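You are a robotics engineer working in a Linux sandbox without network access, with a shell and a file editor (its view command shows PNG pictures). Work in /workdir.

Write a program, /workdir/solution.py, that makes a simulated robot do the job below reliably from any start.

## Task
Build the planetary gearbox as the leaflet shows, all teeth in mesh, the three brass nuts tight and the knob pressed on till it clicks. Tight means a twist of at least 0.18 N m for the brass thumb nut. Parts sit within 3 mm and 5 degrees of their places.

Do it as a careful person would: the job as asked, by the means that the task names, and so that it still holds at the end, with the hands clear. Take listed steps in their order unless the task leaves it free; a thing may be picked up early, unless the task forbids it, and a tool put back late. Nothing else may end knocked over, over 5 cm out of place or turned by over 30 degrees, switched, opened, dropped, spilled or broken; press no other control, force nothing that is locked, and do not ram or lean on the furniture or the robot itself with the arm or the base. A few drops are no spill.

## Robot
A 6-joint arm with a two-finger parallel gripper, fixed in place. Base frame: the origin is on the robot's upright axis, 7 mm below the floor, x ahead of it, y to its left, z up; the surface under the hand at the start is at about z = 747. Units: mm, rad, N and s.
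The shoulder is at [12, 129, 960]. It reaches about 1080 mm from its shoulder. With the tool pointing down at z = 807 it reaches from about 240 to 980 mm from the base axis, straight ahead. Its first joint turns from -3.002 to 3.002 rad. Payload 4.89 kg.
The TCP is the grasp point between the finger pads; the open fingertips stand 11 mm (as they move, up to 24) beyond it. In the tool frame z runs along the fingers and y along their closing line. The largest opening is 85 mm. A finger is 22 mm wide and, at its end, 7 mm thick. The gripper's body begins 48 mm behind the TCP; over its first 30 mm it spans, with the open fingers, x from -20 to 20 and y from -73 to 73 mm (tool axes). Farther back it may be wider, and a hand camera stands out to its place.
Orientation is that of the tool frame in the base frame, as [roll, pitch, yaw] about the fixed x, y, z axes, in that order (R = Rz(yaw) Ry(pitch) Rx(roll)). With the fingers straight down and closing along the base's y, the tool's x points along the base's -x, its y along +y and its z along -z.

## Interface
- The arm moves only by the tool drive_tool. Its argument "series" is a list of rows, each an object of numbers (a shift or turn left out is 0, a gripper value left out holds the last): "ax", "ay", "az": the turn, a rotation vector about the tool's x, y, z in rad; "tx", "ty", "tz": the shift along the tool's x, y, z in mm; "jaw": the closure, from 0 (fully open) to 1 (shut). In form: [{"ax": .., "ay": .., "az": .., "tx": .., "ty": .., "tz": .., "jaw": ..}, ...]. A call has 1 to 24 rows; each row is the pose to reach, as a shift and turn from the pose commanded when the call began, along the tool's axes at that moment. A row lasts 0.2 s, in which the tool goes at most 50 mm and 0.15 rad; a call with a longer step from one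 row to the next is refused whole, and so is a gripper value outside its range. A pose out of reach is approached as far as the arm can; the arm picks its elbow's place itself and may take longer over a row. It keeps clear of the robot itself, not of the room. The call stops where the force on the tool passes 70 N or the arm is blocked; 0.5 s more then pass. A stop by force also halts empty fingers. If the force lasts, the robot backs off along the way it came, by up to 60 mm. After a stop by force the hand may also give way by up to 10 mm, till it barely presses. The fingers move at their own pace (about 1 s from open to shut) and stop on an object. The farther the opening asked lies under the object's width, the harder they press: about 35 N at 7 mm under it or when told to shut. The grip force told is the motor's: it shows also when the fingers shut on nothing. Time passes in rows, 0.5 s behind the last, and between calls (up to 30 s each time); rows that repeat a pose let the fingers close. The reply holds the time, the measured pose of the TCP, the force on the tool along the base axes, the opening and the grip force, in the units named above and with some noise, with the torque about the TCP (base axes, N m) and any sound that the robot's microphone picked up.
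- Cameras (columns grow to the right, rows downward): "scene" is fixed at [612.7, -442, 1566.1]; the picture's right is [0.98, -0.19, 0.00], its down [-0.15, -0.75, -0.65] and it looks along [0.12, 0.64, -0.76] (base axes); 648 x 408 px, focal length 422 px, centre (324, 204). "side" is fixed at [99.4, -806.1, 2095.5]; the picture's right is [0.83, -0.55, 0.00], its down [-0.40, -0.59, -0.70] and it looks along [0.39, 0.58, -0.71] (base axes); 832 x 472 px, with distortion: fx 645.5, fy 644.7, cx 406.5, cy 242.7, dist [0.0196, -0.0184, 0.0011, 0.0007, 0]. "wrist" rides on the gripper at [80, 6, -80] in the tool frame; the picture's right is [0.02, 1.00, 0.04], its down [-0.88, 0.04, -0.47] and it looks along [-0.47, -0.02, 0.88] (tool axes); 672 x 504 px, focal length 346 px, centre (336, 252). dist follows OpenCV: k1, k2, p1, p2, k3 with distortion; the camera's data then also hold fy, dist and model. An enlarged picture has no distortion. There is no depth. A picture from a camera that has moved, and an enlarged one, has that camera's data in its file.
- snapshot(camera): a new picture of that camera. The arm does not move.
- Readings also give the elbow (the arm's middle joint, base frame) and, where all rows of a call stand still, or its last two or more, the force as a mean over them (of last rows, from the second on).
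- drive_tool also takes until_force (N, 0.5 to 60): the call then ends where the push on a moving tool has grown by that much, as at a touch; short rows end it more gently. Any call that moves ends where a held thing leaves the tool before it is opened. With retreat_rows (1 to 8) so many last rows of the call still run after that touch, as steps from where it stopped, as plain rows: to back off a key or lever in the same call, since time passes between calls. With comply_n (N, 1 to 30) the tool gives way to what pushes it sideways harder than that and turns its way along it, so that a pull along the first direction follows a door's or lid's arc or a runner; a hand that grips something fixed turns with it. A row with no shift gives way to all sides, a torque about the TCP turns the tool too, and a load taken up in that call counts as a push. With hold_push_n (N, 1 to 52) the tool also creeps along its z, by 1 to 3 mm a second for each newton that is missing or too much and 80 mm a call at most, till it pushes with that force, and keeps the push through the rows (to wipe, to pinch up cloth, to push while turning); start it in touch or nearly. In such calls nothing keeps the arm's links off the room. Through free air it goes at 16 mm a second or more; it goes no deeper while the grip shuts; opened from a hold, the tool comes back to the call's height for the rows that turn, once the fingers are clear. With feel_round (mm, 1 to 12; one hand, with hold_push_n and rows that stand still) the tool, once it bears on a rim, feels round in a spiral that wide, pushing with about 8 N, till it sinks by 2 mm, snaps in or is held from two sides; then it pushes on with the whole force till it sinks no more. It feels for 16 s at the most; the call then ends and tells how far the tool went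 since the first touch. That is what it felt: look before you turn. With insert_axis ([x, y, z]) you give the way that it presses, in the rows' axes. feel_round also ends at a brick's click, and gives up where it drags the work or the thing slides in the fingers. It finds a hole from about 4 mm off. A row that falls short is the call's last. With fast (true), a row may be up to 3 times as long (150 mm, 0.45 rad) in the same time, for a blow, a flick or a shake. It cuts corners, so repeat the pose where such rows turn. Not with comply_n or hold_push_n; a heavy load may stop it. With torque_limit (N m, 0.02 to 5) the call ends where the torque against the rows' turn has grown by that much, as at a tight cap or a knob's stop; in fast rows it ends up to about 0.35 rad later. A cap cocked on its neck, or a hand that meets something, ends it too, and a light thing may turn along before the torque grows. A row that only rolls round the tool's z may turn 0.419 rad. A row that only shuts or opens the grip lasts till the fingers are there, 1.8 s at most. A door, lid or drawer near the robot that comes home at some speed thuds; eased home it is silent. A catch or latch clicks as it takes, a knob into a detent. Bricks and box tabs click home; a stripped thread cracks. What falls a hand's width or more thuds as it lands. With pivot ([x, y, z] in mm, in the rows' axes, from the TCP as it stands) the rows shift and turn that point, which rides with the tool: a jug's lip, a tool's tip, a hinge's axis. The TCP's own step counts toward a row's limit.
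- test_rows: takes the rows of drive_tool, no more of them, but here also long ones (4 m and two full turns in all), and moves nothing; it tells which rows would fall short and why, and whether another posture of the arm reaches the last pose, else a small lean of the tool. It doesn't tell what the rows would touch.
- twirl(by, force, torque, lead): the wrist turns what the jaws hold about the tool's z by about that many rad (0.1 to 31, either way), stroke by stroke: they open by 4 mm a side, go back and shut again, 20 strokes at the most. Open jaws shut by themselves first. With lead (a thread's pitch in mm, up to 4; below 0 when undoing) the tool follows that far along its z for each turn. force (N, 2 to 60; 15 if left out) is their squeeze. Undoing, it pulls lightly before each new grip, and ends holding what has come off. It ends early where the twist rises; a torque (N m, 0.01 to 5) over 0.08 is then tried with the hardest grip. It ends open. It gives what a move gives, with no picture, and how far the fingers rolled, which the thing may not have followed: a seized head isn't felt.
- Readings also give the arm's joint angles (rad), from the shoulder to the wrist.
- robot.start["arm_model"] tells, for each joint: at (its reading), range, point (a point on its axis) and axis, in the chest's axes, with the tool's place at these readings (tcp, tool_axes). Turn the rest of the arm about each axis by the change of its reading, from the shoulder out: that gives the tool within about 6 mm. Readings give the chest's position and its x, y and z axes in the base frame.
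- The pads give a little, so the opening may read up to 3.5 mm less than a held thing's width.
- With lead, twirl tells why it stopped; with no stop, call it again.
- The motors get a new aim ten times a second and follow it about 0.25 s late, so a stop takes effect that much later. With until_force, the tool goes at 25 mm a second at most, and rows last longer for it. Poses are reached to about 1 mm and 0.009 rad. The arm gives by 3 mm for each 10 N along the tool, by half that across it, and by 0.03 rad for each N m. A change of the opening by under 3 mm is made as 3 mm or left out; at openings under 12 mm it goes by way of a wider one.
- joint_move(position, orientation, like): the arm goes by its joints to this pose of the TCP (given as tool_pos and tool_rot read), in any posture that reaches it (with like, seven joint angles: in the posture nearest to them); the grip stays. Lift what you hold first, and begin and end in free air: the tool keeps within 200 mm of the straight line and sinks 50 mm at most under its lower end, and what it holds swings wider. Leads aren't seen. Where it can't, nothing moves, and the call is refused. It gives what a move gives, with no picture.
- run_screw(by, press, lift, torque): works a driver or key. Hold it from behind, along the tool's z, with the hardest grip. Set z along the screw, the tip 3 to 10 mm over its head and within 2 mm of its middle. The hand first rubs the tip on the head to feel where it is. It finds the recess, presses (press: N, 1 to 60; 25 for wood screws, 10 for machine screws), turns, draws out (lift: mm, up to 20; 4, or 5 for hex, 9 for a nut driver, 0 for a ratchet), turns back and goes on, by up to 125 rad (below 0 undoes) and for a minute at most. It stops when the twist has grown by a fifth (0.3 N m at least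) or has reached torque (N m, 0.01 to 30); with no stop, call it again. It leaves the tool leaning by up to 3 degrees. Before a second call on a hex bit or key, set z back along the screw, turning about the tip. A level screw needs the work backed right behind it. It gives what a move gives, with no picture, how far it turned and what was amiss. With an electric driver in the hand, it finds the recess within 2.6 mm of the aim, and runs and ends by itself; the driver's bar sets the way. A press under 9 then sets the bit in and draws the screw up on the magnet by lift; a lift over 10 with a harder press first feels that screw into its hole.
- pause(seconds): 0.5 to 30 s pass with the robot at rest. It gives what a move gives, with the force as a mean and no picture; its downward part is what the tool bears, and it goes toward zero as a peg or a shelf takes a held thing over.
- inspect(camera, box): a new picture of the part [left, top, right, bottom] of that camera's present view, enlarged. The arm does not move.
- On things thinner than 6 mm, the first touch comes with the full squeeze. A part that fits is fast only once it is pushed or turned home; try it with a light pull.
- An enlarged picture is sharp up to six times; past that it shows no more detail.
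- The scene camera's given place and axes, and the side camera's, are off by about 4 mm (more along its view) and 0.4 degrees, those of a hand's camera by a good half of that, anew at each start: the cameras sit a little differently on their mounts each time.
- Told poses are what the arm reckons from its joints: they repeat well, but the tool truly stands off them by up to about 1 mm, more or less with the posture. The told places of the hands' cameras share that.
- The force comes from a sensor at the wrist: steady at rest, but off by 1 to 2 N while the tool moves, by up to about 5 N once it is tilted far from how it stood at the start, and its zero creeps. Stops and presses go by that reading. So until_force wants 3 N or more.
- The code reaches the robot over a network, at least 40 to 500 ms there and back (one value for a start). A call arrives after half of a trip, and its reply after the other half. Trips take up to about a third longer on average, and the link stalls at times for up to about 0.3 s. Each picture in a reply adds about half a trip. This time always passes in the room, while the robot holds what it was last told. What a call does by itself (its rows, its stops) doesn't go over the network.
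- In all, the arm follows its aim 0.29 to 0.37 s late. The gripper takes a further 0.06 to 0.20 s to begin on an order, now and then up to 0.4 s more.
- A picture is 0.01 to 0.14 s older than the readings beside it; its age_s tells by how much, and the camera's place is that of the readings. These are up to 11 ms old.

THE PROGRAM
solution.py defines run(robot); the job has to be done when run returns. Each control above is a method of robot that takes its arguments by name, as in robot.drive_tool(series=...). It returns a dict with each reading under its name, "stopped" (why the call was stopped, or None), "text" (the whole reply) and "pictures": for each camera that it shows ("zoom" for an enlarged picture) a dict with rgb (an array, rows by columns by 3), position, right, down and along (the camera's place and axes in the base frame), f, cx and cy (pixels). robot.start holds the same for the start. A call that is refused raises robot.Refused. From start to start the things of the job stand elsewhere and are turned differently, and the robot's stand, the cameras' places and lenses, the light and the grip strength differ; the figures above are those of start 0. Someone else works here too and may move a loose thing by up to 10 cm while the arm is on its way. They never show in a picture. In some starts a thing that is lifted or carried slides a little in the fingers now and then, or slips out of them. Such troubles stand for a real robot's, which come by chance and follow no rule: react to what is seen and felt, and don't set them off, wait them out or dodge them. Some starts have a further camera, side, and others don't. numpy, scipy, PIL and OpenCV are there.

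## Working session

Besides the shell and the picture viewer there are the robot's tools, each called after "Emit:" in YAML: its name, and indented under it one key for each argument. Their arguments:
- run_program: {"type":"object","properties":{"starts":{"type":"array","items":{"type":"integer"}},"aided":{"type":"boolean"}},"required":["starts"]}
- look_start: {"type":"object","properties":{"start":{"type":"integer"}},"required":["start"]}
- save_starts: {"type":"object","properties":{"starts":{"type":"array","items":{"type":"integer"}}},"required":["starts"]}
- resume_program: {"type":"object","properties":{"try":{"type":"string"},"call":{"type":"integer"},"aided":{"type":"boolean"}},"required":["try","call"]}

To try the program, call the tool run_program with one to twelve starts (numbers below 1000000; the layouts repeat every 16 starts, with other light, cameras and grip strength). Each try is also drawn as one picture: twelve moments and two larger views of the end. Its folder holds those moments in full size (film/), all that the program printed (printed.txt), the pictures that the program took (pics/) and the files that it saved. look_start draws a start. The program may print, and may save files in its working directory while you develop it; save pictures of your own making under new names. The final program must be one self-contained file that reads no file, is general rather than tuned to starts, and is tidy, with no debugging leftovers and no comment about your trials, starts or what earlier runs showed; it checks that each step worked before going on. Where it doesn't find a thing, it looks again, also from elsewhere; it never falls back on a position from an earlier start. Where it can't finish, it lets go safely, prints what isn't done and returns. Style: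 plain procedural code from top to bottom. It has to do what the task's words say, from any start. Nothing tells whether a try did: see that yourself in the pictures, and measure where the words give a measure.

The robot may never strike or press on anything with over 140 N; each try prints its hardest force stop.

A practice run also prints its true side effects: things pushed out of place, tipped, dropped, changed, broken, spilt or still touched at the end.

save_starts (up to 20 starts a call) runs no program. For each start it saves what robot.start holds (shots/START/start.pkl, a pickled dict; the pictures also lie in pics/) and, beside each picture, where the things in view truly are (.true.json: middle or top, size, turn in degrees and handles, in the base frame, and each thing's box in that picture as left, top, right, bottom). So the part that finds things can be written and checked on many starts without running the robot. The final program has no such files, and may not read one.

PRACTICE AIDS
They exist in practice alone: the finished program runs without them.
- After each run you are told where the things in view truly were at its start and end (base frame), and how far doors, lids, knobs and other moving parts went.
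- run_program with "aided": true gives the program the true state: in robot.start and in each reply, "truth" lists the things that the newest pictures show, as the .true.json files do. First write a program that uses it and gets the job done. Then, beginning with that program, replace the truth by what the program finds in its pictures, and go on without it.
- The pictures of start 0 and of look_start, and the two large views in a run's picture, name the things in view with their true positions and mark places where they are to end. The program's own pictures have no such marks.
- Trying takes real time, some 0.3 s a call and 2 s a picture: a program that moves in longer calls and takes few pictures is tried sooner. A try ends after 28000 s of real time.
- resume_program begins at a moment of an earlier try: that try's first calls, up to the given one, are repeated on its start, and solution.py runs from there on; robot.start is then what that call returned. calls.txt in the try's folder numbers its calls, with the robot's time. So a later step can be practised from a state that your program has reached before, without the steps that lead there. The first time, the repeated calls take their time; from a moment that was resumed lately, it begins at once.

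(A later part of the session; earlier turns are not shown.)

```bash
cd /workdir && wc -l src/*.py && cat mk.sh && cat src/a_shapes.py src/b_vision.py
```

```text
  191 src/a_shapes.py
  227 src/b_vision.py
  174 src/c_motion.py
  295 src/d_find.py
  381 src/e_job.py
 1268 total
#!/bin/bash
# usage: mk.sh [extra.py]  -> dev solution.py ;  mk.sh final -> tidy solution.py
cd /workdir
if [ "$1" = final ]; then cat src/?_*.py > solution.py; else cat src/?_*.py $1 dev/wrap.py > solution.py; fi
python3 -c "import solution"; python3 -m pyflakes solution.py 2>/dev/null; wc -l solution.py
"""Builds the planetary gearbox: ring, sun, three planets, carrier, three nuts, bush, knob.

Parts are spotted by colour and measured by fitting their outlines to enlarged pictures of the
hand camera: on the bench, again in the fingers, and once more in their place.
Poses are 4x4 matrices in the base frame, in mm. A part's origin is the middle of its foot.
"""
import re

import cv2
import numpy as np
from scipy.spatial.transform import Rotation

# Kit measures at unit scale; the scale of the kit at hand is measured.
STUD_CIRCLE = 40.5
FLOOR, RIM, SHOULDER, STUD_TOP = 17.8, 21.8, 40.8, 59.5
TEETH = {'ring': 42, 'sun': 12, 'planet': 15}
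MAP_STEP = 0.2
# A first guess for the height of the bench, used only till it is measured.
NOMINAL_BENCH = 742.0

# What is known at the moment: the robot, its readings, the calibration and the parts' poses.
now = {}


# ---------------------------------------------------------------- poses

def shift(x=0.0, y=0.0, z=0.0):
    pose = np.eye(4)
    pose[:3, 3] = x, y, z
    return pose


def turn(x=0.0, y=0.0, z=0.0):
    pose = np.eye(4)
    pose[:3, :3] = cv2.Rodrigues(np.array([x, y, z], float))[0]
    return pose


def inverse(pose):
    return np.linalg.inv(pose)


def apply(pose, points):
    return np.asarray(points, float) @ pose[:3, :3].T + pose[:3, 3]


def rotvec(pose):
    return Rotation.from_matrix(pose[:3, :3]).as_rotvec()


def yaw_of(pose):
    return np.arctan2(pose[1, 0] - pose[0, 1], pose[0, 0] + pose[1, 1])


def tilt_of(pose):
    return np.arccos(np.clip(pose[2, 2], -1, 1))


def wrap(angle, period=2 * np.pi):
    return (angle + period / 2) % period - period / 2


def heading(angle):
    return np.array([np.cos(angle), np.sin(angle), 0.0])


def apart(a, b):
    return np.hypot(a[0] - b[0], a[1] - b[1])


def unit(vectors):
    return vectors / np.maximum(np.linalg.norm(vectors, axis=-1, keepdims=True), 1e-9)


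# ---------------------------------------------------------------- shapes of the parts

def circle(radius, count=72, lobes=0, depth=0.0, at=(0, 0)):
    a = np.arange(count) * 2 * np.pi / count
    return (radius + depth * np.cos(lobes * a))[:, None] * np.c_[np.cos(a), np.sin(a)] + at


def star(half, count, pieces=1):
    """Outline of count equal arms, from the points (along, across) of one flank."""
    half = np.array(half, float)
    arm = np.r_[half * [1, -1], half[::-1]]
    corners = np.concatenate([arm @ turn(z=2 * np.pi * k / count)[:2, :2].T for k in range(count)])
    steps = (np.roll(corners, -1, 0) - corners)[:, None] * (np.arange(pieces) / pieces)[:, None]
    return (corners[:, None] + steps).reshape(-1, 2)


def prism(outline, low, high, top, foot, hole=False, sides=False):
    """An upright solid or hole, with chamfers at its top and foot."""
    return dict(outline=outline, low=low, high=high, top=top, foot=foot, hole=hole, sides=sides)


def shape(period, *prisms):
    """Edge points and height maps of a part that looks the same after a turn by period."""
    radius = max(np.linalg.norm(p['outline'], axis=1).max() for p in prisms)
    size = int(2 * (radius + 1) / MAP_STEP) + 1
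    roof, floor = np.full((size, size), -1e3, np.float32), np.full((size, size), 1e3, np.float32)
    edges = []
    for p in prisms:
        outline = p['outline']
        along = np.roll(outline, -1, 0) - outline
        middle, along, ones = outline + along / 2, unit(along), np.ones(len(outline))
        out = np.c_[along[:, 1], -along[:, 0]] * (-1 if p['hole'] else 1)
        levels = (p['top'], p['high']), (0, p['high'] - p['top']), (0, p['low'] + p['foot']), (p['foot'], p['low'])
        for level, (inset, z) in enumerate(levels):
            edges.append(np.c_[middle - inset * out, z * ones, along, 0 * ones, out, out, level * ones])
        for z in np.arange(p['low'] + 1, p['high'] - 1.5, 1.0) if p['sides'] else ():
            edges.append(np.c_[outline, z * ones, 0 * along, ones, out, np.roll(out, 1, 0), 4 * ones])
        mask = np.zeros((size, size), np.uint8)
        cv2.fillPoly(mask, [np.round((outline + radius + 1) / MAP_STEP).astype(np.int32)], 1)
        disc = cv2.getStructuringElement(cv2.MORPH_ELLIPSE, (int((p['top'] + 0.3) / MAP_STEP) * 2 + 1,) * 2)
        if p['hole']:
            roof[cv2.dilate(mask, disc) > 0] = p['low'] - 0.3
        else:
            mask = cv2.erode(mask, disc) > 0
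            roof[mask], floor[mask] = p['high'], np.minimum(floor[mask], p['low'])
    return dict(edges=np.concatenate(edges), roof=roof, floor=floor, radius=radius, period=period,
                height=max(p['high'] for p in prisms))


def make_shapes():
    studs = [STUD_CIRCLE * heading(2 * np.pi * k / 3)[:2] for k in range(3)]
    plate = [77.5 + 10.6 * heading(a)[:2] for a in np.radians([44, 30, 15, 0])]
    plate += [(88.1, y) for y in np.arange(75, 0, -3.0)]
    arm = list(np.linspace((8.58, 14.62), (18.06, 9.95), 4, endpoint=False))
    arm += list(np.linspace((18.06, 9.95), (STUD_CIRCLE, 9.95), 8, endpoint=False))
    arm += [studs[0] + 9.95 * heading(a)[:2] for a in np.radians(np.arange(90, 0, -12))]
    hexagon = star([(4.74, 2.73)], 6, 5) @ turn(z=np.pi / 6)[:2, :2].T
    hexagon = hexagon[np.linalg.norm(np.roll(hexagon, -1, 0) - hexagon, axis=1) > 0.1]
    return {
        'base': shape(
            2 * np.pi,
            prism(star(plate, 4), 4, 11.7, 0.9, 0.9),
            prism(circle(83.35, 200), 12, RIM, 0.4, 0.4),
            prism(circle(76.8, 200), FLOOR, RIM, 1.3, 0, hole=True),
            prism(circle(4, 30), FLOOR, 28.4, 1.25, 0, sides=True),
            *[prism(circle(6, 36, at=s), FLOOR, SHOULDER, 1.25, 0, sides=True) for s in studs],
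            *[prism(circle(2.97, 24, at=s), SHOULDER, STUD_TOP, 1.25, 0, sides=True) for s in studs]),
        'ring': shape(
            2 * np.pi / TEETH['ring'],
            prism(circle(76.05, 300), 0, 14.5, 0.7, 0.7),
            prism(star([(60.6, 3.18), (66.64, 1.04)], TEETH['ring'], 3), 0, 14.5, 0.5, 0.5, hole=True)),
        'sun': shape(
            np.pi / 3,
            prism(star([(14.2, 2.0), (16.56, 2.32), (17.83, 2.24), (19.2, 1.77), (20.7, 0.95)], TEETH['sun'], 2),
                  0, 12.1, 0.7, 0.7),
            prism(circle(11), 12.1, 21, 0.55, 0, sides=True),
            prism(circle(5.96, 48), 21, 40.55, 0.55, 0, sides=True),
            prism(hexagon, 40.55, 50.9, 1.3, 0, sides=True)),
        'planet': shape(
            2 * np.pi / TEETH['planet'],
            prism(star([(18.7, 2.12), (20.8, 2.38), (22.2, 2.25), (23.67, 1.77), (25.18, 0.98)], TEETH['planet'], 2),
                  0, 12.15, 0.8, 0.7),
            prism(circle(11), 12.15, 22.05, 0.6, 0, sides=True),
            prism(circle(6.2), 0, 22.05, 0.36, 0.36, hole=True)),
        'carrier': shape(
            2 * np.pi / 3,
            prism(star(arm, 3, 2), 0, 8, 0.55, 0.55),
            prism(circle(9.23), 0, 8, 0.85, 0.85, hole=True),
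            *[prism(circle(3.24, 36, at=s), 0, 8, 0.8, 0.8, hole=True) for s in studs]),
        'nut': shape(
            np.pi / 9,
            prism(circle(7.2, 48), 0, 5.75, 0, 0.35, sides=True),
            prism(circle(12.37, 144, 18, 0.41), 5.75, 16, 0.35, 0.35),
            prism(circle(3.36), 0, 16, 0.37, 0.37, hole=True)),
        'bush': shape(
            0.01,
            prism(circle(9.05), 0, 5.05, 0, 0.6, sides=True),
            prism(circle(13, 120), 5.05, 14.5, 0.62, 0.62, sides=True),
            prism(circle(6.24), 0, 14.5, 0.4, 0.4, hole=True)),
        'knob': shape(
            np.pi / 3,
            prism(circle(11.05), 0, 14, 0, 0.55, sides=True),
            prism(circle(18.5, 144, 6, 1.47), 14, 27.1, 1.55, 0.1, sides=True)),
    }


SHAPES = make_shapes()


def middle_of(kind, pose):
    return apply(pose, [0, 0, SHAPES[kind]['height'] * now['scale'] / 2])


def points_of(parts):
    """Points all over the edges of these parts, each given as (kind, pose)."""
    clouds = [apply(pose, SHAPES[kind]['edges'][::2, :3] * now['scale']) for kind, pose in parts]
    return np.concatenate(clouds + [np.empty((0, 3))])


# ---------------------------------------------------------------- pictures

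def view_of(picture):
    """A picture with its camera's pose as told."""
    told = np.eye(4)
    told[:3] = np.c_[picture['right'], picture['down'], picture['along'], picture['position']]
    return dict(rgb=picture['rgb'], told=told, pose=told, f=picture['f'], centre=np.array([picture['cx'], picture['cy']]))


def project(view, points):
    local = (np.asarray(points, float) - view['pose'][:3, 3]) @ view['pose'][:3, :3]
    return view['centre'] + view['f'] * local[..., :2] / np.maximum(local[..., 2:], 1)


def on_plane(view, pixels, z):
    """Where the rays through these pixels meet the level z."""
    pixels = (np.asarray(pixels, float) - view['centre']) / view['f']
    rays = np.concatenate([pixels, np.ones_like(pixels[..., :1])], -1) @ view['pose'][:3, :3].T
    return view['pose'][:3, 3] + rays * (z - view['pose'][2, 3]) / np.minimum(rays[..., 2:], -0.05)


def in_frame(view, pixels, margin=3):
    return ((pixels > margin) & (pixels < np.array(view['rgb'].shape[1::-1]) - margin)).all(-1)


def sample(image, pixels):
    pixels = (pixels - 0.5).astype(np.float32)
    return cv2.remap(image, pixels[..., 0], pixels[..., 1], cv2.INTER_LINEAR, borderMode=cv2.BORDER_REPLICATE)


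def from_hand(picture):
    """A picture of the hand camera. Its pose is steadier than the readings, so it also tells the tool's."""
    view = view_of(picture)
    now['mounts'].append(inverse(now['reading']) @ view['told'])
    now['mount'] = np.mean(now['mounts'], axis=0)
    now['tool'] = view['told'] @ inverse(now['mount'])
    return dict(view, pose=view['told'] @ now['camera_error'], tool=now['tool'], opening=now['opening'],
                tones=cv2.GaussianBlur(16 * np.sqrt(view['rgb'].astype(np.float32) + 8), (0, 0), 0.9))


def whole_view():
    return from_hand(now['robot'].snapshot(camera='wrist')['pictures']['wrist'])


def look(point, half):
    """An enlarged picture that shows half mm to each side of the point."""
    whole = dict(now['camera'], pose=now['tool'] @ now['mount'] @ now['camera_error'])
    size = np.array(whole['rgb'].shape[1::-1])
    zoom = size[1] * apply(inverse(whole['pose']), point)[2] / (2 * half * whole['f'])
    corner = size / 2 / np.clip(zoom, 1.02, 6)
    middle = np.clip(project(whole, point), corner, size - corner)
    box = [int(round(v)) for v in np.r_[middle - corner, middle + corner]]
    return from_hand(now['robot'].inspect(camera='wrist', box=box)['pictures']['zoom'])


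def look_at(kind, pose, margin=4.0):
    size = max(SHAPES[kind]['radius'], 0.55 * SHAPES[kind]['height']) if kind != 'base' else 80
    return look(middle_of(kind, pose), size * now['scale'] + margin)


# ---------------------------------------------------------------- fitting shapes to pictures

# How far, in mm, each round of a fit looks for an edge.
WIDTHS = (1.5, 1, 0.6, 0.4, 0.3)
# How far, in mm, chamfers and shading may put an edge off.
EDGE_ERROR = 0.18


def fingertip(opening):
    """How far the fingertips stand beyond the TCP."""
    return float(np.interp(opening, [0, 12, 24.5, 36.4, 50.4, 65, 85], [23.8, 24.1, 23.9, 22.8, 20.7, 17.5, 10.7]))


def behind_part(kind, pose, points, eye):
    """Which points this part hides from the eye."""
    form = SHAPES[kind]
    points, eye = (apply(inverse(pose), p) / now['scale'] for p in (points, eye))
    steps = np.r_[np.arange(0.6, 12, 0.5), np.arange(12, 110, 1.5)]
    way = points[:, None] + unit(eye - points)[:, None] * steps[:, None]
    cell = np.clip(np.round((way[..., :2] + form['radius'] + 1) / MAP_STEP).astype(int), 0, len(form['roof']) - 1)
    column, row, z = cell[..., 0], cell[..., 1], way[..., 2]
    return ((z < form['roof'][row, column]) & (z > form['floor'][row, column])).any(1)


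def behind_hand(view, points):
    """Which points the gripper hides from its own camera."""
    points, eye = (apply(inverse(view['tool']), p) for p in (points, view['pose'][:3, 3]))
    ray = points - eye
    way = eye + unit(ray)[:, None] * np.minimum(np.arange(40, 175, 1.5), np.linalg.norm(ray, axis=1)[:, None])[..., None]
    x, y = np.abs(way[..., 0]), np.abs(way[..., 1]) - view['opening'] / 2
    z = way[..., 2] - fingertip(view['opening'])
    pads = (x < 11.7) & (y > -0.3) & (y < 15) & (z < 0.7)
    links = (x < 21) & (y > -3 + 0.6 * (z + 33)) & (y < 18 - 2 * (z + 33)) & (z < -33)
    return (pads | links | (x < 38) & (way[..., 2] < -55)).any(1)


def visible_edges(kind, pose, view, others=()):
    """Points and directions of the part's edges that show in this view, in the part's own frame."""
    edges, eye = SHAPES[kind]['edges'], view['pose'][:3, 3]
    sight = apply(inverse(pose), eye) / now['scale'] - edges[:, :3]
    side, side_before = (sight[:, :2] * edges[:, 6:8]).sum(1), (sight[:, :2] * edges[:, 8:10]).sum(1)
    up, upright = np.abs(sight[:, 2]), edges[:, 10] == 4
    level = np.where(sight[:, 2] > 0, edges[:, 10], 3 - edges[:, 10])
    contour = level == np.select([side < -up, side < 0, side < up], [0, 1, 2], 3)
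    edges = edges[np.where(upright, side * side_before < 0, contour | (level == 1) & (side > 0.2 * up))]
    points = apply(pose, edges[:, :3] * now['scale'])
    shown = in_frame(view, project(view, points)) & ~behind_hand(view, points)
    for other, other_pose in [(kind, pose), *others]:
        shown[shown] = ~behind_part(other, other_pose, points[shown], eye)
    return edges[shown, :3], edges[shown, 3:6]


def nearest_edges(view, pixels, normals, width):
    """Offset along each normal to the best picture edge within width pixels, and its weight."""
    steps = np.arange(-width - 1, width + 1.01, 0.5)
    line = pixels[:, None] + normals[:, None] * steps[:, None]
    beside = (normals[:, ::-1] * [-1.5, 1.5])[:, None]
    tones = sum(sample(view['tones'], line + k * beside) for k in (-1, 0, 1)) / 3
    slope, steps = np.linalg.norm(tones[:, 2:] - tones[:, :-2], axis=2), steps[2:-2]
    peak = (slope[:, 1:-1] >= slope[:, 2:]) & (slope[:, 1:-1] > slope[:, :-2])
    best = (slope[:, 1:-1] * peak * np.exp(-0.5 * (steps / (0.6 * width)) ** 2)).argmax(1)
    rows = np.arange(len(best))
    before, at, after = slope[rows, best], slope[rows, best + 1], slope[rows, best + 2]
    offset = steps[best] + np.clip(0.25 * (before - after) / np.minimum(before - 2 * at + after, -1e-6), -0.5, 0.5)
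    return offset, peak[rows, best] * np.clip((at - 1.2) / 4, 0, 1)


def adjust(kind, views, model, spread, widths, others=()):
    """Least squares on edges. model(x, view) gives the view, the part's pose and the scale for
    unknowns x, which are expected within spread of 0. Returns x and the share of edges matched."""
    spread = np.array(spread, float)
    x, matched = np.zeros(len(spread)), 0.0
    for width in widths:
        found = []
        for view in views:
            seen, pose, scale = model(x, view)
            points, along = visible_edges(kind, pose, seen, others)
            if len(points) < 15:
                continue
            pixels = project(seen, apply(pose, points * scale))
            normals = unit(project(seen, apply(pose, (points + 0.1 * along) * scale)) - pixels)[:, ::-1] * [1, -1]
            per_mm = seen['f'] / apply(inverse(seen['pose']), pose[:3, 3])[2]
            span = max(2, round(width * per_mm))
            offset, weight = nearest_edges(view, pixels, normals, span)
            sizes = np.tile([max(0.6, span / 4), max(0.5, EDGE_ERROR * per_mm)], (len(points), 1))
            found.append((view, points, pixels + normals * offset[:, None], normals, np.c_[weight, sizes]))
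        if not found:
            return x, 0.0

        def errors(x):
            parts = []
            for view, points, targets, normals, _ in found:
                seen, pose, scale = model(x, view)
                parts.append(((project(seen, apply(pose, points * scale)) - targets) * normals).sum(1))
            return np.concatenate(parts)

        weight, soft, noise = np.concatenate([f[4] for f in found]).T
        error = errors(x)
        slopes = np.array([(errors(x + step) - error) / 1e-4 for step in 1e-4 * np.eye(len(x))]).T
        for _ in range(6):
            trust = weight / (1 + (error / soft) ** 2) / (3.7 * noise) ** 2
            x = x - np.linalg.solve(slopes.T * trust @ slopes + np.diag(spread ** -2),
                                    slopes.T @ (trust * error) + x / spread ** 2)
            error = errors(x)
        matched = float(np.mean((np.abs(error) < np.maximum(noise, 1.1)) * np.minimum(2 * weight, 1)))
    return x, matched


def fit(kind, pose, views, spread, widths=WIDTHS, others=(), frame=None):
    """Refines a pose. spread is how far it may shift along and turn about the axes of frame."""
    frame = shift(*middle_of(kind, pose)) if frame is None else frame
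    local = inverse(frame) @ pose

    def model(x, view):
        return view, frame @ shift(*x[:3]) @ turn(*x[3:]) @ local, now['scale']

    x, matched = adjust(kind, views, model, spread, widths, others)
    return model(x, None)[1], matched


def search(kind, poses, view, reach, others=(), step=None):
    """Slides each of the poses level by up to reach; returns them shifted, the best matching first."""
    form, middle, eye = SHAPES[kind], middle_of(kind, poses[0]), view['pose'][:3, 3]
    step = step or max(0.35, form['radius'] / 90, 0.8 * np.linalg.norm(eye - middle) / view['f'])
    slide = int(reach / step) + 1
    half = slide + int(1.2 * (form['radius'] + form['height']) / step)
    x, y = np.meshgrid(*[np.arange(-half, half + 1) * step] * 2)
    pixels = project(view, middle + np.dstack([x, y, 0 * x]))
    blur = 0.4 * step * view['f'] / np.linalg.norm(eye - middle)
    level = sample(cv2.GaussianBlur(view['tones'], (0, 0), blur), pixels)
    dx, dy = cv2.Sobel(level, -1, 1, 0) / 8, cv2.Sobel(level, -1, 0, 1) / 8
    strength = (dx * dx + dy * dy).sum(2) + 12
    cosine, sine = (cv2.GaussianBlur(m.sum(2) / strength * in_frame(view, pixels), (0, 0), 0.8)
                    for m in (dx * dx - dy * dy, 2 * dx * dy))
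    results = []
    for pose in poses:
        points, along = visible_edges(kind, pose, view, others)
        every = 1 + len(points) // 400
        spots, ahead = (on_plane(view, project(view, apply(pose, p[::every] * now['scale'])), middle[2])
                        for p in (points, points + 0.1 * along))
        angles = 2 * np.arctan2(*(ahead - spots).T[1::-1]) + np.pi
        cells = np.clip(np.round((spots - middle)[:, :2] / step).astype(int) + half - slide, 0, 2 * (half - slide))
        score = np.zeros((2 * slide + 1,) * 2, np.float32)
        for (u, v), c, s in zip(cells.tolist(), np.cos(angles).tolist(), np.sin(angles).tolist()):
            window = np.s_[v:v + 2 * slide + 1, u:u + 2 * slide + 1]
            score += c * cosine[window] + s * sine[window]
        v, u = np.unravel_index(score.argmax(), score.shape)
        results.append((score.max() / (len(cells) + 20), shift((u - slide) * step, (v - slide) * step) @ pose))
    return [pose for _, pose in sorted(results, key=lambda r: -r[0])]


def turns_of(kind, pose, step=0.8):
    """The pose turned about the part's axis through one period, in steps of step mm at its rim."""
    form = SHAPES[kind]
    count = int(np.ceil(form['period'] * min(form['radius'], 60) / step))
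    return [pose @ turn(z=a) for a in wrap(np.arange(count) * form['period'] / count, form['period'])]


def locate(kind, pose, view, reach, spread, others=(), step=0.8, widths=WIDTHS):
    """Finds a part of unknown turn near the pose."""
    guesses = search(kind, turns_of(kind, pose, step), view, reach, others)
    if reach > 5:
        guesses = search(kind, turns_of(kind, guesses[0], step), view, 4, others)
    fits = [fit(kind, guess, [view], spread, widths, others) for guess in guesses[:3 if kind == 'sun' else 1]]
    return max(fits, key=lambda f: f[1])
```

```bash
cd /workdir && cat src/c_motion.py src/d_find.py
```

```text
# ---------------------------------------------------------------- moving the arm

DOWN = np.diag([-1.0, 1.0, -1.0, 1.0])
# How far the arm gives way along the tool, in mm for each newton.
GIVE = 0.42


def hand(point, yaw, lean=0.0):
    """Tool pose, fingers down and leaning toward yaw; the camera looks toward yaw too."""
    return shift(*point) @ turn(z=yaw) @ turn(y=-lean) @ DOWN


def hand_yaw(tool):
    return yaw_of(tool @ DOWN)


def outward(point):
    """The direction from the arm's upright axis to the point."""
    x, y = np.asarray(point)[:2] - now['shoulder'][:2]
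    return np.arctan2(y, x)


def swivel(tool):
    """How far the hand is turned from facing away from the robot."""
    return abs(wrap(hand_yaw(tool) - outward(tool[:3, 3])))


def spare_reach(tool):
    """How much farther the arm could stretch at this tool pose."""
    arm = now['arm']
    wrist = apply(tool, [0, 0, -arm['hand']]) - now['shoulder']
    pan = np.arctan2(wrist[1], wrist[0]) - np.arcsin(min(1, arm['aside'] / np.hypot(*wrist[:2])))
    aside = heading(pan + np.pi / 2)
    return arm['length'] - np.linalg.norm(wrist - arm['aside'] * aside - arm['wrist'] * unit(np.cross(tool[:3, 2], aside)))


def within_reach(tool, spare=8.0):
    """The tool pose, drawn toward the robot as far as need be."""
    for _ in range(4):
        tool = shift(*(min(0, spare_reach(tool) - spare) * heading(outward(tool[:3, 3])))) @ tool
    return tool


def camera_body():
    return apply(now['mount'], [0, 0, -12])


def lowest(tool, opening, held=None):
    """Height of the lowest point of the hand, its camera and what it holds."""
    tip = fingertip(opening)
    corners = [(x * half, y * (opening / 2 + thick), tip - up)
               for half, thick, up in ((11, 7, 0), (20, 20, 37)) for x in (-1, 1) for y in (-1, 1)]
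    heights = [apply(tool, corners)[:, 2].min(), apply(tool, camera_body())[2] - 24]
    return min(heights + [points_of([(held[0], tool @ held[1])])[:, 2].min()] if held else heights)


def gaps(tool, opening, points):
    """Roughly how far each point is from the hand."""
    local = apply(inverse(tool), points)
    x, y, up = np.abs(local[:, 0]), np.abs(local[:, 1]) - opening / 2, fingertip(opening) - local[:, 2]
    fingers = np.max([x - np.interp(up, [33, 39], [11, 20]), -up, np.interp(up, [37, 70], [0, -opening]) - y,
                      y - np.interp(up, [3, 7, 33, 70], [7, 13.5, 13.5, 58 - opening / 3])], axis=0)
    body = np.maximum(np.hypot(local[:, 0], local[:, 1]) - 45, local[:, 2] + 60)
    return np.min([fingers, body, np.linalg.norm(local - camera_body(), axis=1) - 24], axis=0)


def read(reply):
    """Takes in the readings of a reply."""
    tool = shift(*reply['tool_pos'])
    tool[:3, :3] = Rotation.from_euler('xyz', reply['tool_rot']).as_matrix()
    now.update(tool=tool, reading=tool, opening=reply['opening'], push=reply['contact_force'][2])
    if any(word in line for line in reply['text'].split('\n') if 'heard' in line for word in ('snap', 'click')):
        now['clicked'] = True
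    if now['opening'] < 3 or 'left the tool' in reply['text']:
        now['held'] = None
    return reply


def drive(poses, opening=None, **options):
    """Takes the tool through the poses, one a row. Returns why it was stopped, or None."""
    for first in range(0, len(poses), 24):
        rows = []
        for pose in poses[first:first + 24]:
            step = inverse(now['aim']) @ pose
            rows.append(dict(zip(('tx', 'ty', 'tz', 'ax', 'ay', 'az'), np.r_[step[:3, 3], rotvec(step)].tolist())))
        if opening is not None:
            rows[0]['jaw'] = float(np.clip(1 - opening / 85, 0, 1))
        reply = read(now['robot'].drive_tool(series=rows, **options))
        if reply['stopped']:
            now['aim'] = now['tool']
            return reply['stopped']
        # Rows count from the commanded pose, so the estimate of it is kept in step with the readings.
        error = inverse(pose) @ shift(z=-GIVE * now['push'] * (abs(now['push']) > 5)) @ now['tool']
        share = 1.0 if np.linalg.norm(error[:3, 3]) > 2 else 0.4
        now['aim'] = pose @ shift(*share * error[:3, 3]) @ turn(*0.3 * rotvec(error))
    return None


def line(start, end, step):
    """Poses from start to end; the wrist turns the way that keeps it off its stops."""
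    yaws = [outward(p[:3, 3]) + wrap(hand_yaw(p) - outward(p[:3, 3])) for p in (start, end)]
    leans = [rotvec(p @ DOWN @ turn(z=-yaw)) for p, yaw in zip((start, end), yaws)]
    a, b = (np.r_[p[:3, 3], lean, yaw] for p, lean, yaw in zip((start, end), leans, yaws))
    count = int(max(np.linalg.norm((b - a)[:3]) / step, np.linalg.norm((b - a)[3:]) / 0.12)) + 1
    return [shift(*v[:3]) @ turn(*v[3:6]) @ turn(z=v[6]) @ DOWN for v in np.linspace(a, b, count + 1)[1:]]


def go(end, step=15.0, rest=1, opening=None, **options):
    """Goes straight to a pose and rests there for so many rows."""
    return drive(line(now['aim'], end, step) + [end] * rest, opening, **options)


def at_height(tool, z):
    return shift(z=z - tool[2, 3]) @ tool


def safe_height(tool):
    """The height of the TCP at which hand and load pass over all parts of the kit."""
    tops = [pose[2, 3] + SHAPES[kind]['height'] * now['scale'] for kind, pose in now['built'].values()]
    return max(tops + [now['bench'] + 64]) + 10 + tool[2, 3] - lowest(tool, 10, now['held'])


def travel(end, opening=None):
    """Goes up, across over everything on the bench, and down."""
    start = now['aim']
    z = max(start[2, 3], end[2, 3], safe_height(start), safe_height(end))
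    step = 28 if now['held'] else 42
    up = line(start, within_reach(at_height(start, z)), step) if z > start[2, 3] + 1 else [start]
    across = line(up[-1], within_reach(at_height(end, z)), step)
    down = line(across[-1], end, step)
    if opening is not None and start[2, 3] < safe_height(start) - 1:
        return drive(up) or drive(across + down + [end], opening)
    return drive(up + across + down + [end], opening)


def hover(point, height=0.0, swivelled=0.0, opening=85):
    """Takes the hand over a point for a look at it, leaning where it is far away."""
    for lean in np.arange(0, 0.61, 0.05):
        tool = hand(point, outward(point) + swivelled, lean)
        rise = max(safe_height(tool), now['bench'] + height) - point[2]
        tool = tool @ shift(z=-rise / np.cos(lean))
        if spare_reach(tool) > 15:
            break
    travel(within_reach(tool), opening)


def settle(tool, point=(0, 0, 24), within=0.25):
    """Brings a point of the tool level with where the pose puts it. The arm ignores very small
    steps, so each try swings out a little and back."""
    for _ in range(7):
        error = tool[:3, :3].T @ (apply(now['tool'], point) - apply(tool, point))
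        wrong = (np.abs(error) > within) * [1, 1, 0]
        if not wrong.any():
            return
        if drive([tool @ shift(*(wrong * np.sign(error) * -2.5)), tool, tool]):
            return


def set_fingers(opening):
    drive([now['aim']] * 2, opening)


def let_go():
    """Opens just enough to free the part, and rises clear."""
    now['held'] = None
    set_fingers(now['opening'] + 5)
    withdraw()


def withdraw():
    if now['aim'][2, 3] < safe_height(now['aim']):
        go(within_reach(at_height(now['aim'], safe_height(now['aim'])), 3), step=20, rest=0)


# ---------------------------------------------------------------- finding the parts

COUNTS = {'base': 1, 'ring': 1, 'carrier': 1, 'knob': 1, 'bush': 1, 'planet': 3, 'sun': 1, 'nut': 3}
# Hue in degrees, and how far it may be off.
HUES = {'ring': (228, 25), 'sun': (47, 15), 'planet': (24, 14), 'carrier': (145, 25), 'nut': (41, 22),
        'bush': (1, 15), 'knob': (279, 25)}
# The tilts, in degrees, at which a part can come to rest when it has fallen over.
TUMBLES = {'sun': (112,), 'planet': (90, 145, 180), 'nut': (48, 90, 180), 'bush': (52, 90, 180), 'knob': (61, 90, 180)}
# How far a fit may shift a part along x, y, z and turn it about them.
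LYING = (5, 5, 0.3, 0.003, 0.003, 0.2)
FREE = (3, 3, 1.5, 0.15, 0.15, 0.2)
SEATED = (0.7, 0.7, 2, 0.01, 0.01, 0.2)
PLAN_STEP, PLAN_LEVEL = 1.5, 15
FARTHEST = 1120
MATCH = 0.55


def coloured(kind, rgb):
    """Which pixels have the colour of this kind of part."""
    hue, depth, light = cv2.split(cv2.cvtColor(rgb.astype(np.float32), cv2.COLOR_RGB2HSV))
    if kind == 'base':
        return (depth < 0.25) & (light > 90)
    return (np.abs(wrap(hue - HUES[kind][0], 360)) < HUES[kind][1]) & (depth > 0.28) & (light > 30)


def round_mean(image, outer, inner=0.0):
    """The mean over a disc or a ring round each pixel."""
    distance = np.hypot(*np.mgrid[-int(outer):int(outer) + 1, -int(outer):int(outer) + 1])
    kernel = (distance >= inner) & (distance <= outer)
    return cv2.filter2D(image.astype(np.float32), -1, (kernel / kernel.sum()).astype(np.float32))


def plan_of(view):
    """The picture as a plan of the bench: how much each place stands out, how its edges run, and
    whether it is bare wood."""
    x, y = np.meshgrid(*[np.arange(-320, 320) * PLAN_STEP] * 2)
    points = on_plane(view, view['centre'] * [1, 0.7], now['bench'] + PLAN_LEVEL) + np.dstack([x, y, 0 * x])
    pixels = project(view, points)
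    rgb = sample(view['rgb'], pixels)
    hidden = behind_hand(view, points[4::8, 4::8].reshape(-1, 3)).reshape(80, 80)
    shown = in_frame(view, pixels) & ~hidden.repeat(8, 0).repeat(8, 1)
    smooth = cv2.GaussianBlur(rgb.astype(np.float32), (0, 0), 0.7)
    ground = cv2.resize(cv2.medianBlur(np.ascontiguousarray(rgb[::4, ::4]), 19), rgb.shape[:2])
    tones = np.log(smooth + 25)
    odd = np.minimum(np.linalg.norm(tones - np.log(ground + np.float32(25)), axis=2) / 0.7, 1)
    dx, dy = cv2.Sobel(tones, -1, 1, 0) / 8, cv2.Sobel(tones, -1, 0, 1) / 8
    grain = np.dstack([m.sum(2) for m in (dx * dx + dy * dy, dx * dx - dy * dy, 2 * dx * dy)])
    hue, depth, light = cv2.split(cv2.cvtColor(smooth, cv2.COLOR_RGB2HSV))
    warm = shown & (np.abs(wrap(hue - 35, 360)) < 40) & (light > 40)
    bare = warm & (depth > 0.62 * np.percentile(np.r_[depth[warm], 0], 70)) & (odd < 0.65)
    return dict(points=points, rgb=rgb, shown=shown, odd=odd, bare=bare, grain=grain / (grain[..., :1] + 0.01))


def spots(kind, plan):
    """Places in the plan where a part of this kind may lie, the likeliest first."""
    radius = SHAPES[kind]['radius'] * now['scale'] / PLAN_STEP
    colour = coloured(kind, plan['rgb']) & plan['shown']
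    if kind == 'ring':
        score = round_mean(colour, 1.02 * radius, 0.78 * radius) - round_mean(colour, 0.65 * radius)
    elif kind == 'base':
        score = round_mean(colour, 0.7 * radius) - round_mean(colour, 0.95 * radius, 0.72 * radius) - 0.25
    elif kind == 'carrier':
        score = round_mean(colour, radius) + 0.6 * round_mean(colour, 0.45 * radius, 0.2 * radius)
    else:
        grain = round_mean(plan['grain'], 1.15 * radius)
        curved = grain[..., 0] - np.hypot(grain[..., 1], grain[..., 2])
        alone = round_mean(plan['odd'], radius) - round_mean(plan['odd'], 1.8 * radius, 1.2 * radius)
        score = cv2.GaussianBlur(round_mean(colour, 0.85 * radius) ** 2 * (curved + 0.6 * alone), (0, 0), radius / 4)
    peaks = (score == cv2.dilate(score, np.ones((2 * int(radius) + 1,) * 2))) & (score > 0.4)
    # Unlike the leaflet's drawings, a real part has wood round it, or lies on the work.
    on_wood = round_mean(plan['bare'] - 0.35 * plan['shown'], radius + 18, radius + 4) > 0
    found = []
    for k in np.argsort(-score[peaks]):
        point = plan['points'][peaks][k]
        if (on_wood[peaks][k] or on_work(point)) and apart(point, now['shoulder']) < FARTHEST \
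                and all(apart(point, other) > radius * PLAN_STEP for other in found):
            found.append(point)
    return found


def on_work(point):
    return 'base' in now['built'] and apart(point, now['base'][:3, 3]) < 125 * now['scale']


def things():
    return list(now['built'].values()) + now['loose']


def beside(point, distance=130):
    return [thing for thing in things() if apart(thing[1][:3, 3], point) < distance]


def missing():
    kinds = [kind for kind, _ in things()]
    return [kind for kind, count in COUNTS.items() if kinds.count(kind) < count]


def resting(kind, point, tilt=0.0, yaw=0.0, level=None):
    """The pose of a part that lies on the bench, or another level, with its middle over the point."""
    pose = turn(z=yaw) @ turn(y=tilt)
    rise = (level or now['bench']) - points_of([(kind, pose)])[:, 2].min()
    return shift(*(point - middle_of(kind, pose))[:2], rise) @ pose


def looks_right(kind, pose, view):
    """Whether the fitted part has its colour, and a bush is not some other kit's thumb nut."""
    if kind == 'base':
        return True
    points = apply(pose, visible_edges(kind, pose, view, beside(pose[:3, 3]))[0] * now['scale'])
    pixels = project(view, points + unit(middle_of(kind, pose) - points) * 1.5)
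    if len(points) < 30 or coloured(kind, sample(view['rgb'], pixels[None])).mean() < 0.3:
        return False
    if kind != 'bush':
        return True
    as_nut = max(locate('nut', guess, view, 4, FREE)[1] for guess in (pose, resting('nut', middle_of(kind, pose))))
    return as_nut < fit(kind, pose, [view], FREE)[1]


def recognise(kind, point, views, tumbled):
    """The pose of the part, if close views of this spot show one of this kind."""
    view, others = views[0], beside(point)
    if kind == 'carrier':
        point = on_plane(view, project(view, point), point[2] - 8)
    level = point[2] - PLAN_LEVEL
    upright = locate(kind, resting(kind, point, level=level), view, 18, LYING, others, 2.5 if kind == 'base' else 0.8)[0]
    upright, matched = fit(kind, upright, views, LYING, others=others)
    fits = [(upright, matched + (0.2 if kind == 'base' else 0.07))]
    guesses = [upright] if 0.25 < matched < 0.8 and kind != 'base' else []
    for tilt in np.radians(TUMBLES.get(kind, ())) if tumbled and matched < 0.85 else ():
        count = 1 if tilt > 3 else 72 if kind == 'sun' else 36
        poses = [resting(kind, point, tilt, yaw, level) for yaw in np.arange(count) * 2 * np.pi / count]
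        for guess in search(kind, poses, view, 18, others)[:2]:
            guesses.append(locate(kind, guess, view, 18 if count == 1 else 3, FREE, others)[0])
    fits += [fit(kind, guess, views, FREE, (3, 2) + WIDTHS, others) for guess in guesses]
    pose, matched = max(fits, key=lambda f: f[1])
    return pose if matched > MATCH + 0.05 and looks_right(kind, pose, view) else None


def viewpoints(near):
    """Moves the hand from one view of the bench to the next: first by the place near, if there is
    one, then all over. Tells for each whether to expect parts that have fallen over."""
    if near is not None:
        for height, swivelled, opening in ((170, 0, 85), (330, 0, 85), (200, 0.9, 85), (200, -0.9, 85)):
            hover(near, height, swivelled, opening)
            yield True
    for lap, (pans, radii) in enumerate((((0.05, -0.5, -0.55, 0.05, 0.65, 0.55), (560, 500, 790, 790, 790, 500)),
                                         ((0.85, 0.35, -0.25, -0.8, -0.3, 0.4), (660, 700, 700, 660, 400, 400)))):
        for pan, radius in zip(pans, radii):
            point = now['shoulder'] * [1, 1, 0] + radius * heading(pan) + [0, 0, now['bench'] + 350]
            travel(hand(point, pan, 0.1 if radius > 600 else 0), 85 * lap)
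            yield lap > 0 or near is not None


def find_missing(near=None):
    """Looks round till every part of the kit is accounted for."""
    for tumbled in viewpoints(near):
        plan = plan_of(whole_view())
        for kind in missing():
            places = [point for point in spots(kind, plan) if not any(
                apart(point, pose[:3, 3]) < SHAPES[other]['radius'] + 4 for other, pose in now['loose'] if other in TUMBLES)]
            for point in places[:2 + COUNTS[kind]]:
                if kind not in missing():
                    break
                pose = recognise(kind, point, [look(point, SHAPES[kind]['radius'] + 25)], tumbled)
                if pose is not None and not any(other == kind for other, _ in beside(pose[:3, 3], 12)):
                    now['loose'].append((kind, pose))
        if not missing():
            return


def forget(part):
    now['loose'] = [thing for thing in now['loose'] if thing is not part]


def find(kind):
    """Takes the hand over a loose part of this kind and measures it. Returns it as (kind, pose), or None."""
    for _ in range(5):
        if not any(other == kind for other, _ in now['loose']):
            find_missing(now['base'][:3, 3])
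        known = [thing for thing in now['loose'] if thing[0] == kind]
        if not known:
            return None
        part = min(known, key=lambda thing: apart(thing[1][:3, 3], now['base'][:3, 3]))
        forget(part)
        point = np.r_[middle_of(*part)[:2], points_of([part])[:, 2].min() + PLAN_LEVEL]
        hover(point, 115)
        views = [look(point, SHAPES[kind]['radius'] + 22)]
        pose, matched = locate(kind, part[1], views[0], 10, LYING, beside(point))
        if matched < 0.72 or tilt_of(pose) > 0.03:
            hover(point, 125, 0.9)
            views.append(look(point, SHAPES[kind]['radius'] + 22))
            pose, matched = fit(kind, pose, views, FREE, (3, 2) + WIDTHS, beside(point))
            pose = pose if matched > 0.72 else recognise(kind, point, views, True)
        if pose is not None:
            now['loose'].append((kind, pose))
            return now['loose'][-1]
        find_missing(point)
    return None


def calibrate(ring):
    """Finds the hand camera's true seat, the kit's scale and the bench's height from views of the ring."""
    views, rings, facing = [], [], outward(ring[:3, 3])
    for yaw, lean, height in ((0, 0, 140), (-1.5, 0, 105), (0, 0.35, 105), (1.5, 0, 105)):
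        point = ring[:3, 3] + [0, 0, height] - (15 + 130 * lean) * heading(facing + yaw)
        travel(within_reach(hand(point, facing + yaw, lean), 25), 85)
        views.append(look_at('ring', ring, 8 if views else 25))
        ray = ring[:3, 3] - views[-1]['pose'][:3, 3]
        guesses = search('ring', [shift(*share * ray) @ ring for share in (0, -0.03, 0.03)], views[-1], 25)[:1]
        shares = np.arange(-0.04, 0.041, 0.02) if rings else np.arange(-0.14, 0.141, 0.02)
        ring, matched = max((locate('ring', shift(*share * ray) @ guesses[0], views[-1], 14, (10, 10, 20, 0.01, 0.01, 0.2), step=1.6)
                             for share in shares), key=lambda f: f[1])
        if matched < MATCH:
            return False
        rings.append(ring)
    eyes = [v['pose'][:3, 3] for v in views]
    slopes = np.concatenate([np.c_[np.eye(3), eye - pose[:3, 3]] for eye, pose in zip(eyes, rings)])
    solved = np.linalg.lstsq(slopes, np.concatenate(eyes), rcond=None)[0]
    ring, scale = shift(*solved[:3]) @ turn(z=yaw_of(ring)), now['scale'] * solved[3]

    def model(x, view):
        seen = dict(view, pose=view['told'] @ shift(*x[:3]) @ turn(*x[3:6]))
        return seen, shift(*x[6:9]) @ ring @ turn(*x[9:12]), scale + x[12]

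    now['scale'] = float(np.clip(scale, 0.8, 1.2))
    x, matched = adjust('ring', views, model, [2.5, 2.5, 3.5] + [0.005] * 3 + [5, 5, 5, 0.002, 0.002, 0.05, 0.03],
                        (3, 2.5, 2, 1.5, 1, 0.6, 0.5))
    _, ring, scale = model(x, views[0])
    if matched < 0.7:
        now['scale'] = 1.0
        return False
    now.update(camera_error=shift(*x[:3]) @ turn(*x[3:6]), bench=ring[2, 3], scale=scale, loose=[('ring', ring)])
    return True


def move_work(base):
    """Takes note of a new pose of the base, with all that is built on it."""
    base = shift(*base[:3, 3]) @ turn(z=yaw_of(base))
    change = base @ inverse(now.get('base', base))
    now['built'] = {step: (kind, change @ pose) for step, (kind, pose) in now['built'].items()}
    now['base'], now['built']['base'] = base, ('base', base)


def measure_base():
    """Measures the base from three sides, looking for it first if it isn't known."""
    near = now['built'].pop('base')[1][:3, 3] if 'base' in now['built'] else None
    for _ in range(3):
        if 'base' in missing():
            find_missing(near)
        if 'base' in missing():
            return False
        move_work(next(pose for kind, pose in now['loose'] if kind == 'base'))
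        now['loose'] = [thing for thing in now['loose'] if thing[0] != 'base']
        base, near, views = now['base'], now['base'][:3, 3], []
        parts = [thing for thing in now['built'].values() if thing[0] != 'base']
        for swivelled in (1.1, -1.1, 0):
            hover(near, 105, swivelled)
            views += [look_at('base', base, 15), look(apply(base, [0, 0, 35]), 50)]
        quarters = [fit('base', base @ turn(z=k * np.pi / 2), views, LYING, others=parts) for k in range(1 if parts else 4)]
        base, matched = max(quarters, key=lambda f: f[1])
        if min(fit('base', base, [view], LYING, (0.5,), parts)[1] for view in views[::2]) > 0.45:
            move_work(base)
            return True
        del now['built']['base']
    return False


def get_bearings(robot):
    """Takes in the robot's build, calibrates the hand camera and finds the whole kit."""
    now.clear()
    start = read(robot.start)
    model = start['arm_model']
    points, axes = np.array(model['point']), np.array(model['axis'])
    links = np.diff(points, axis=0)
    wrist = points[5] + axes[5] * (links[5] @ axes[5])
    camera = view_of(start['pictures']['wrist'])
    now.update(
        robot=robot, aim=now['tool'], camera=camera, mount=inverse(now['tool']) @ camera['told'], mounts=[],
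        camera_error=np.eye(4), scale=1.0, bench=NOMINAL_BENCH, built={}, loose=[], held=None, clicked=False,
        shoulder=points[0] + start['chest position'],
        arm=dict(length=np.linalg.norm(np.cross(links[2:4], axes[1]), axis=1).sum(), aside=(wrist - points[0]) @ axes[1],
                 wrist=abs(links[5] @ axes[5]), hand=np.linalg.norm(model['tcp'] - wrist)))
    for _ in viewpoints(None):
        for _ in range(3):
            places = spots('ring', plan_of(whole_view()))
            if not places:
                break
            if calibrate(resting('ring', places[0])):
                find_missing()
                now['sites'] = [pose[:3, 3] for _, pose in now['loose']]
                return measure_base()
            hover(places[0], 300)
    return False
```

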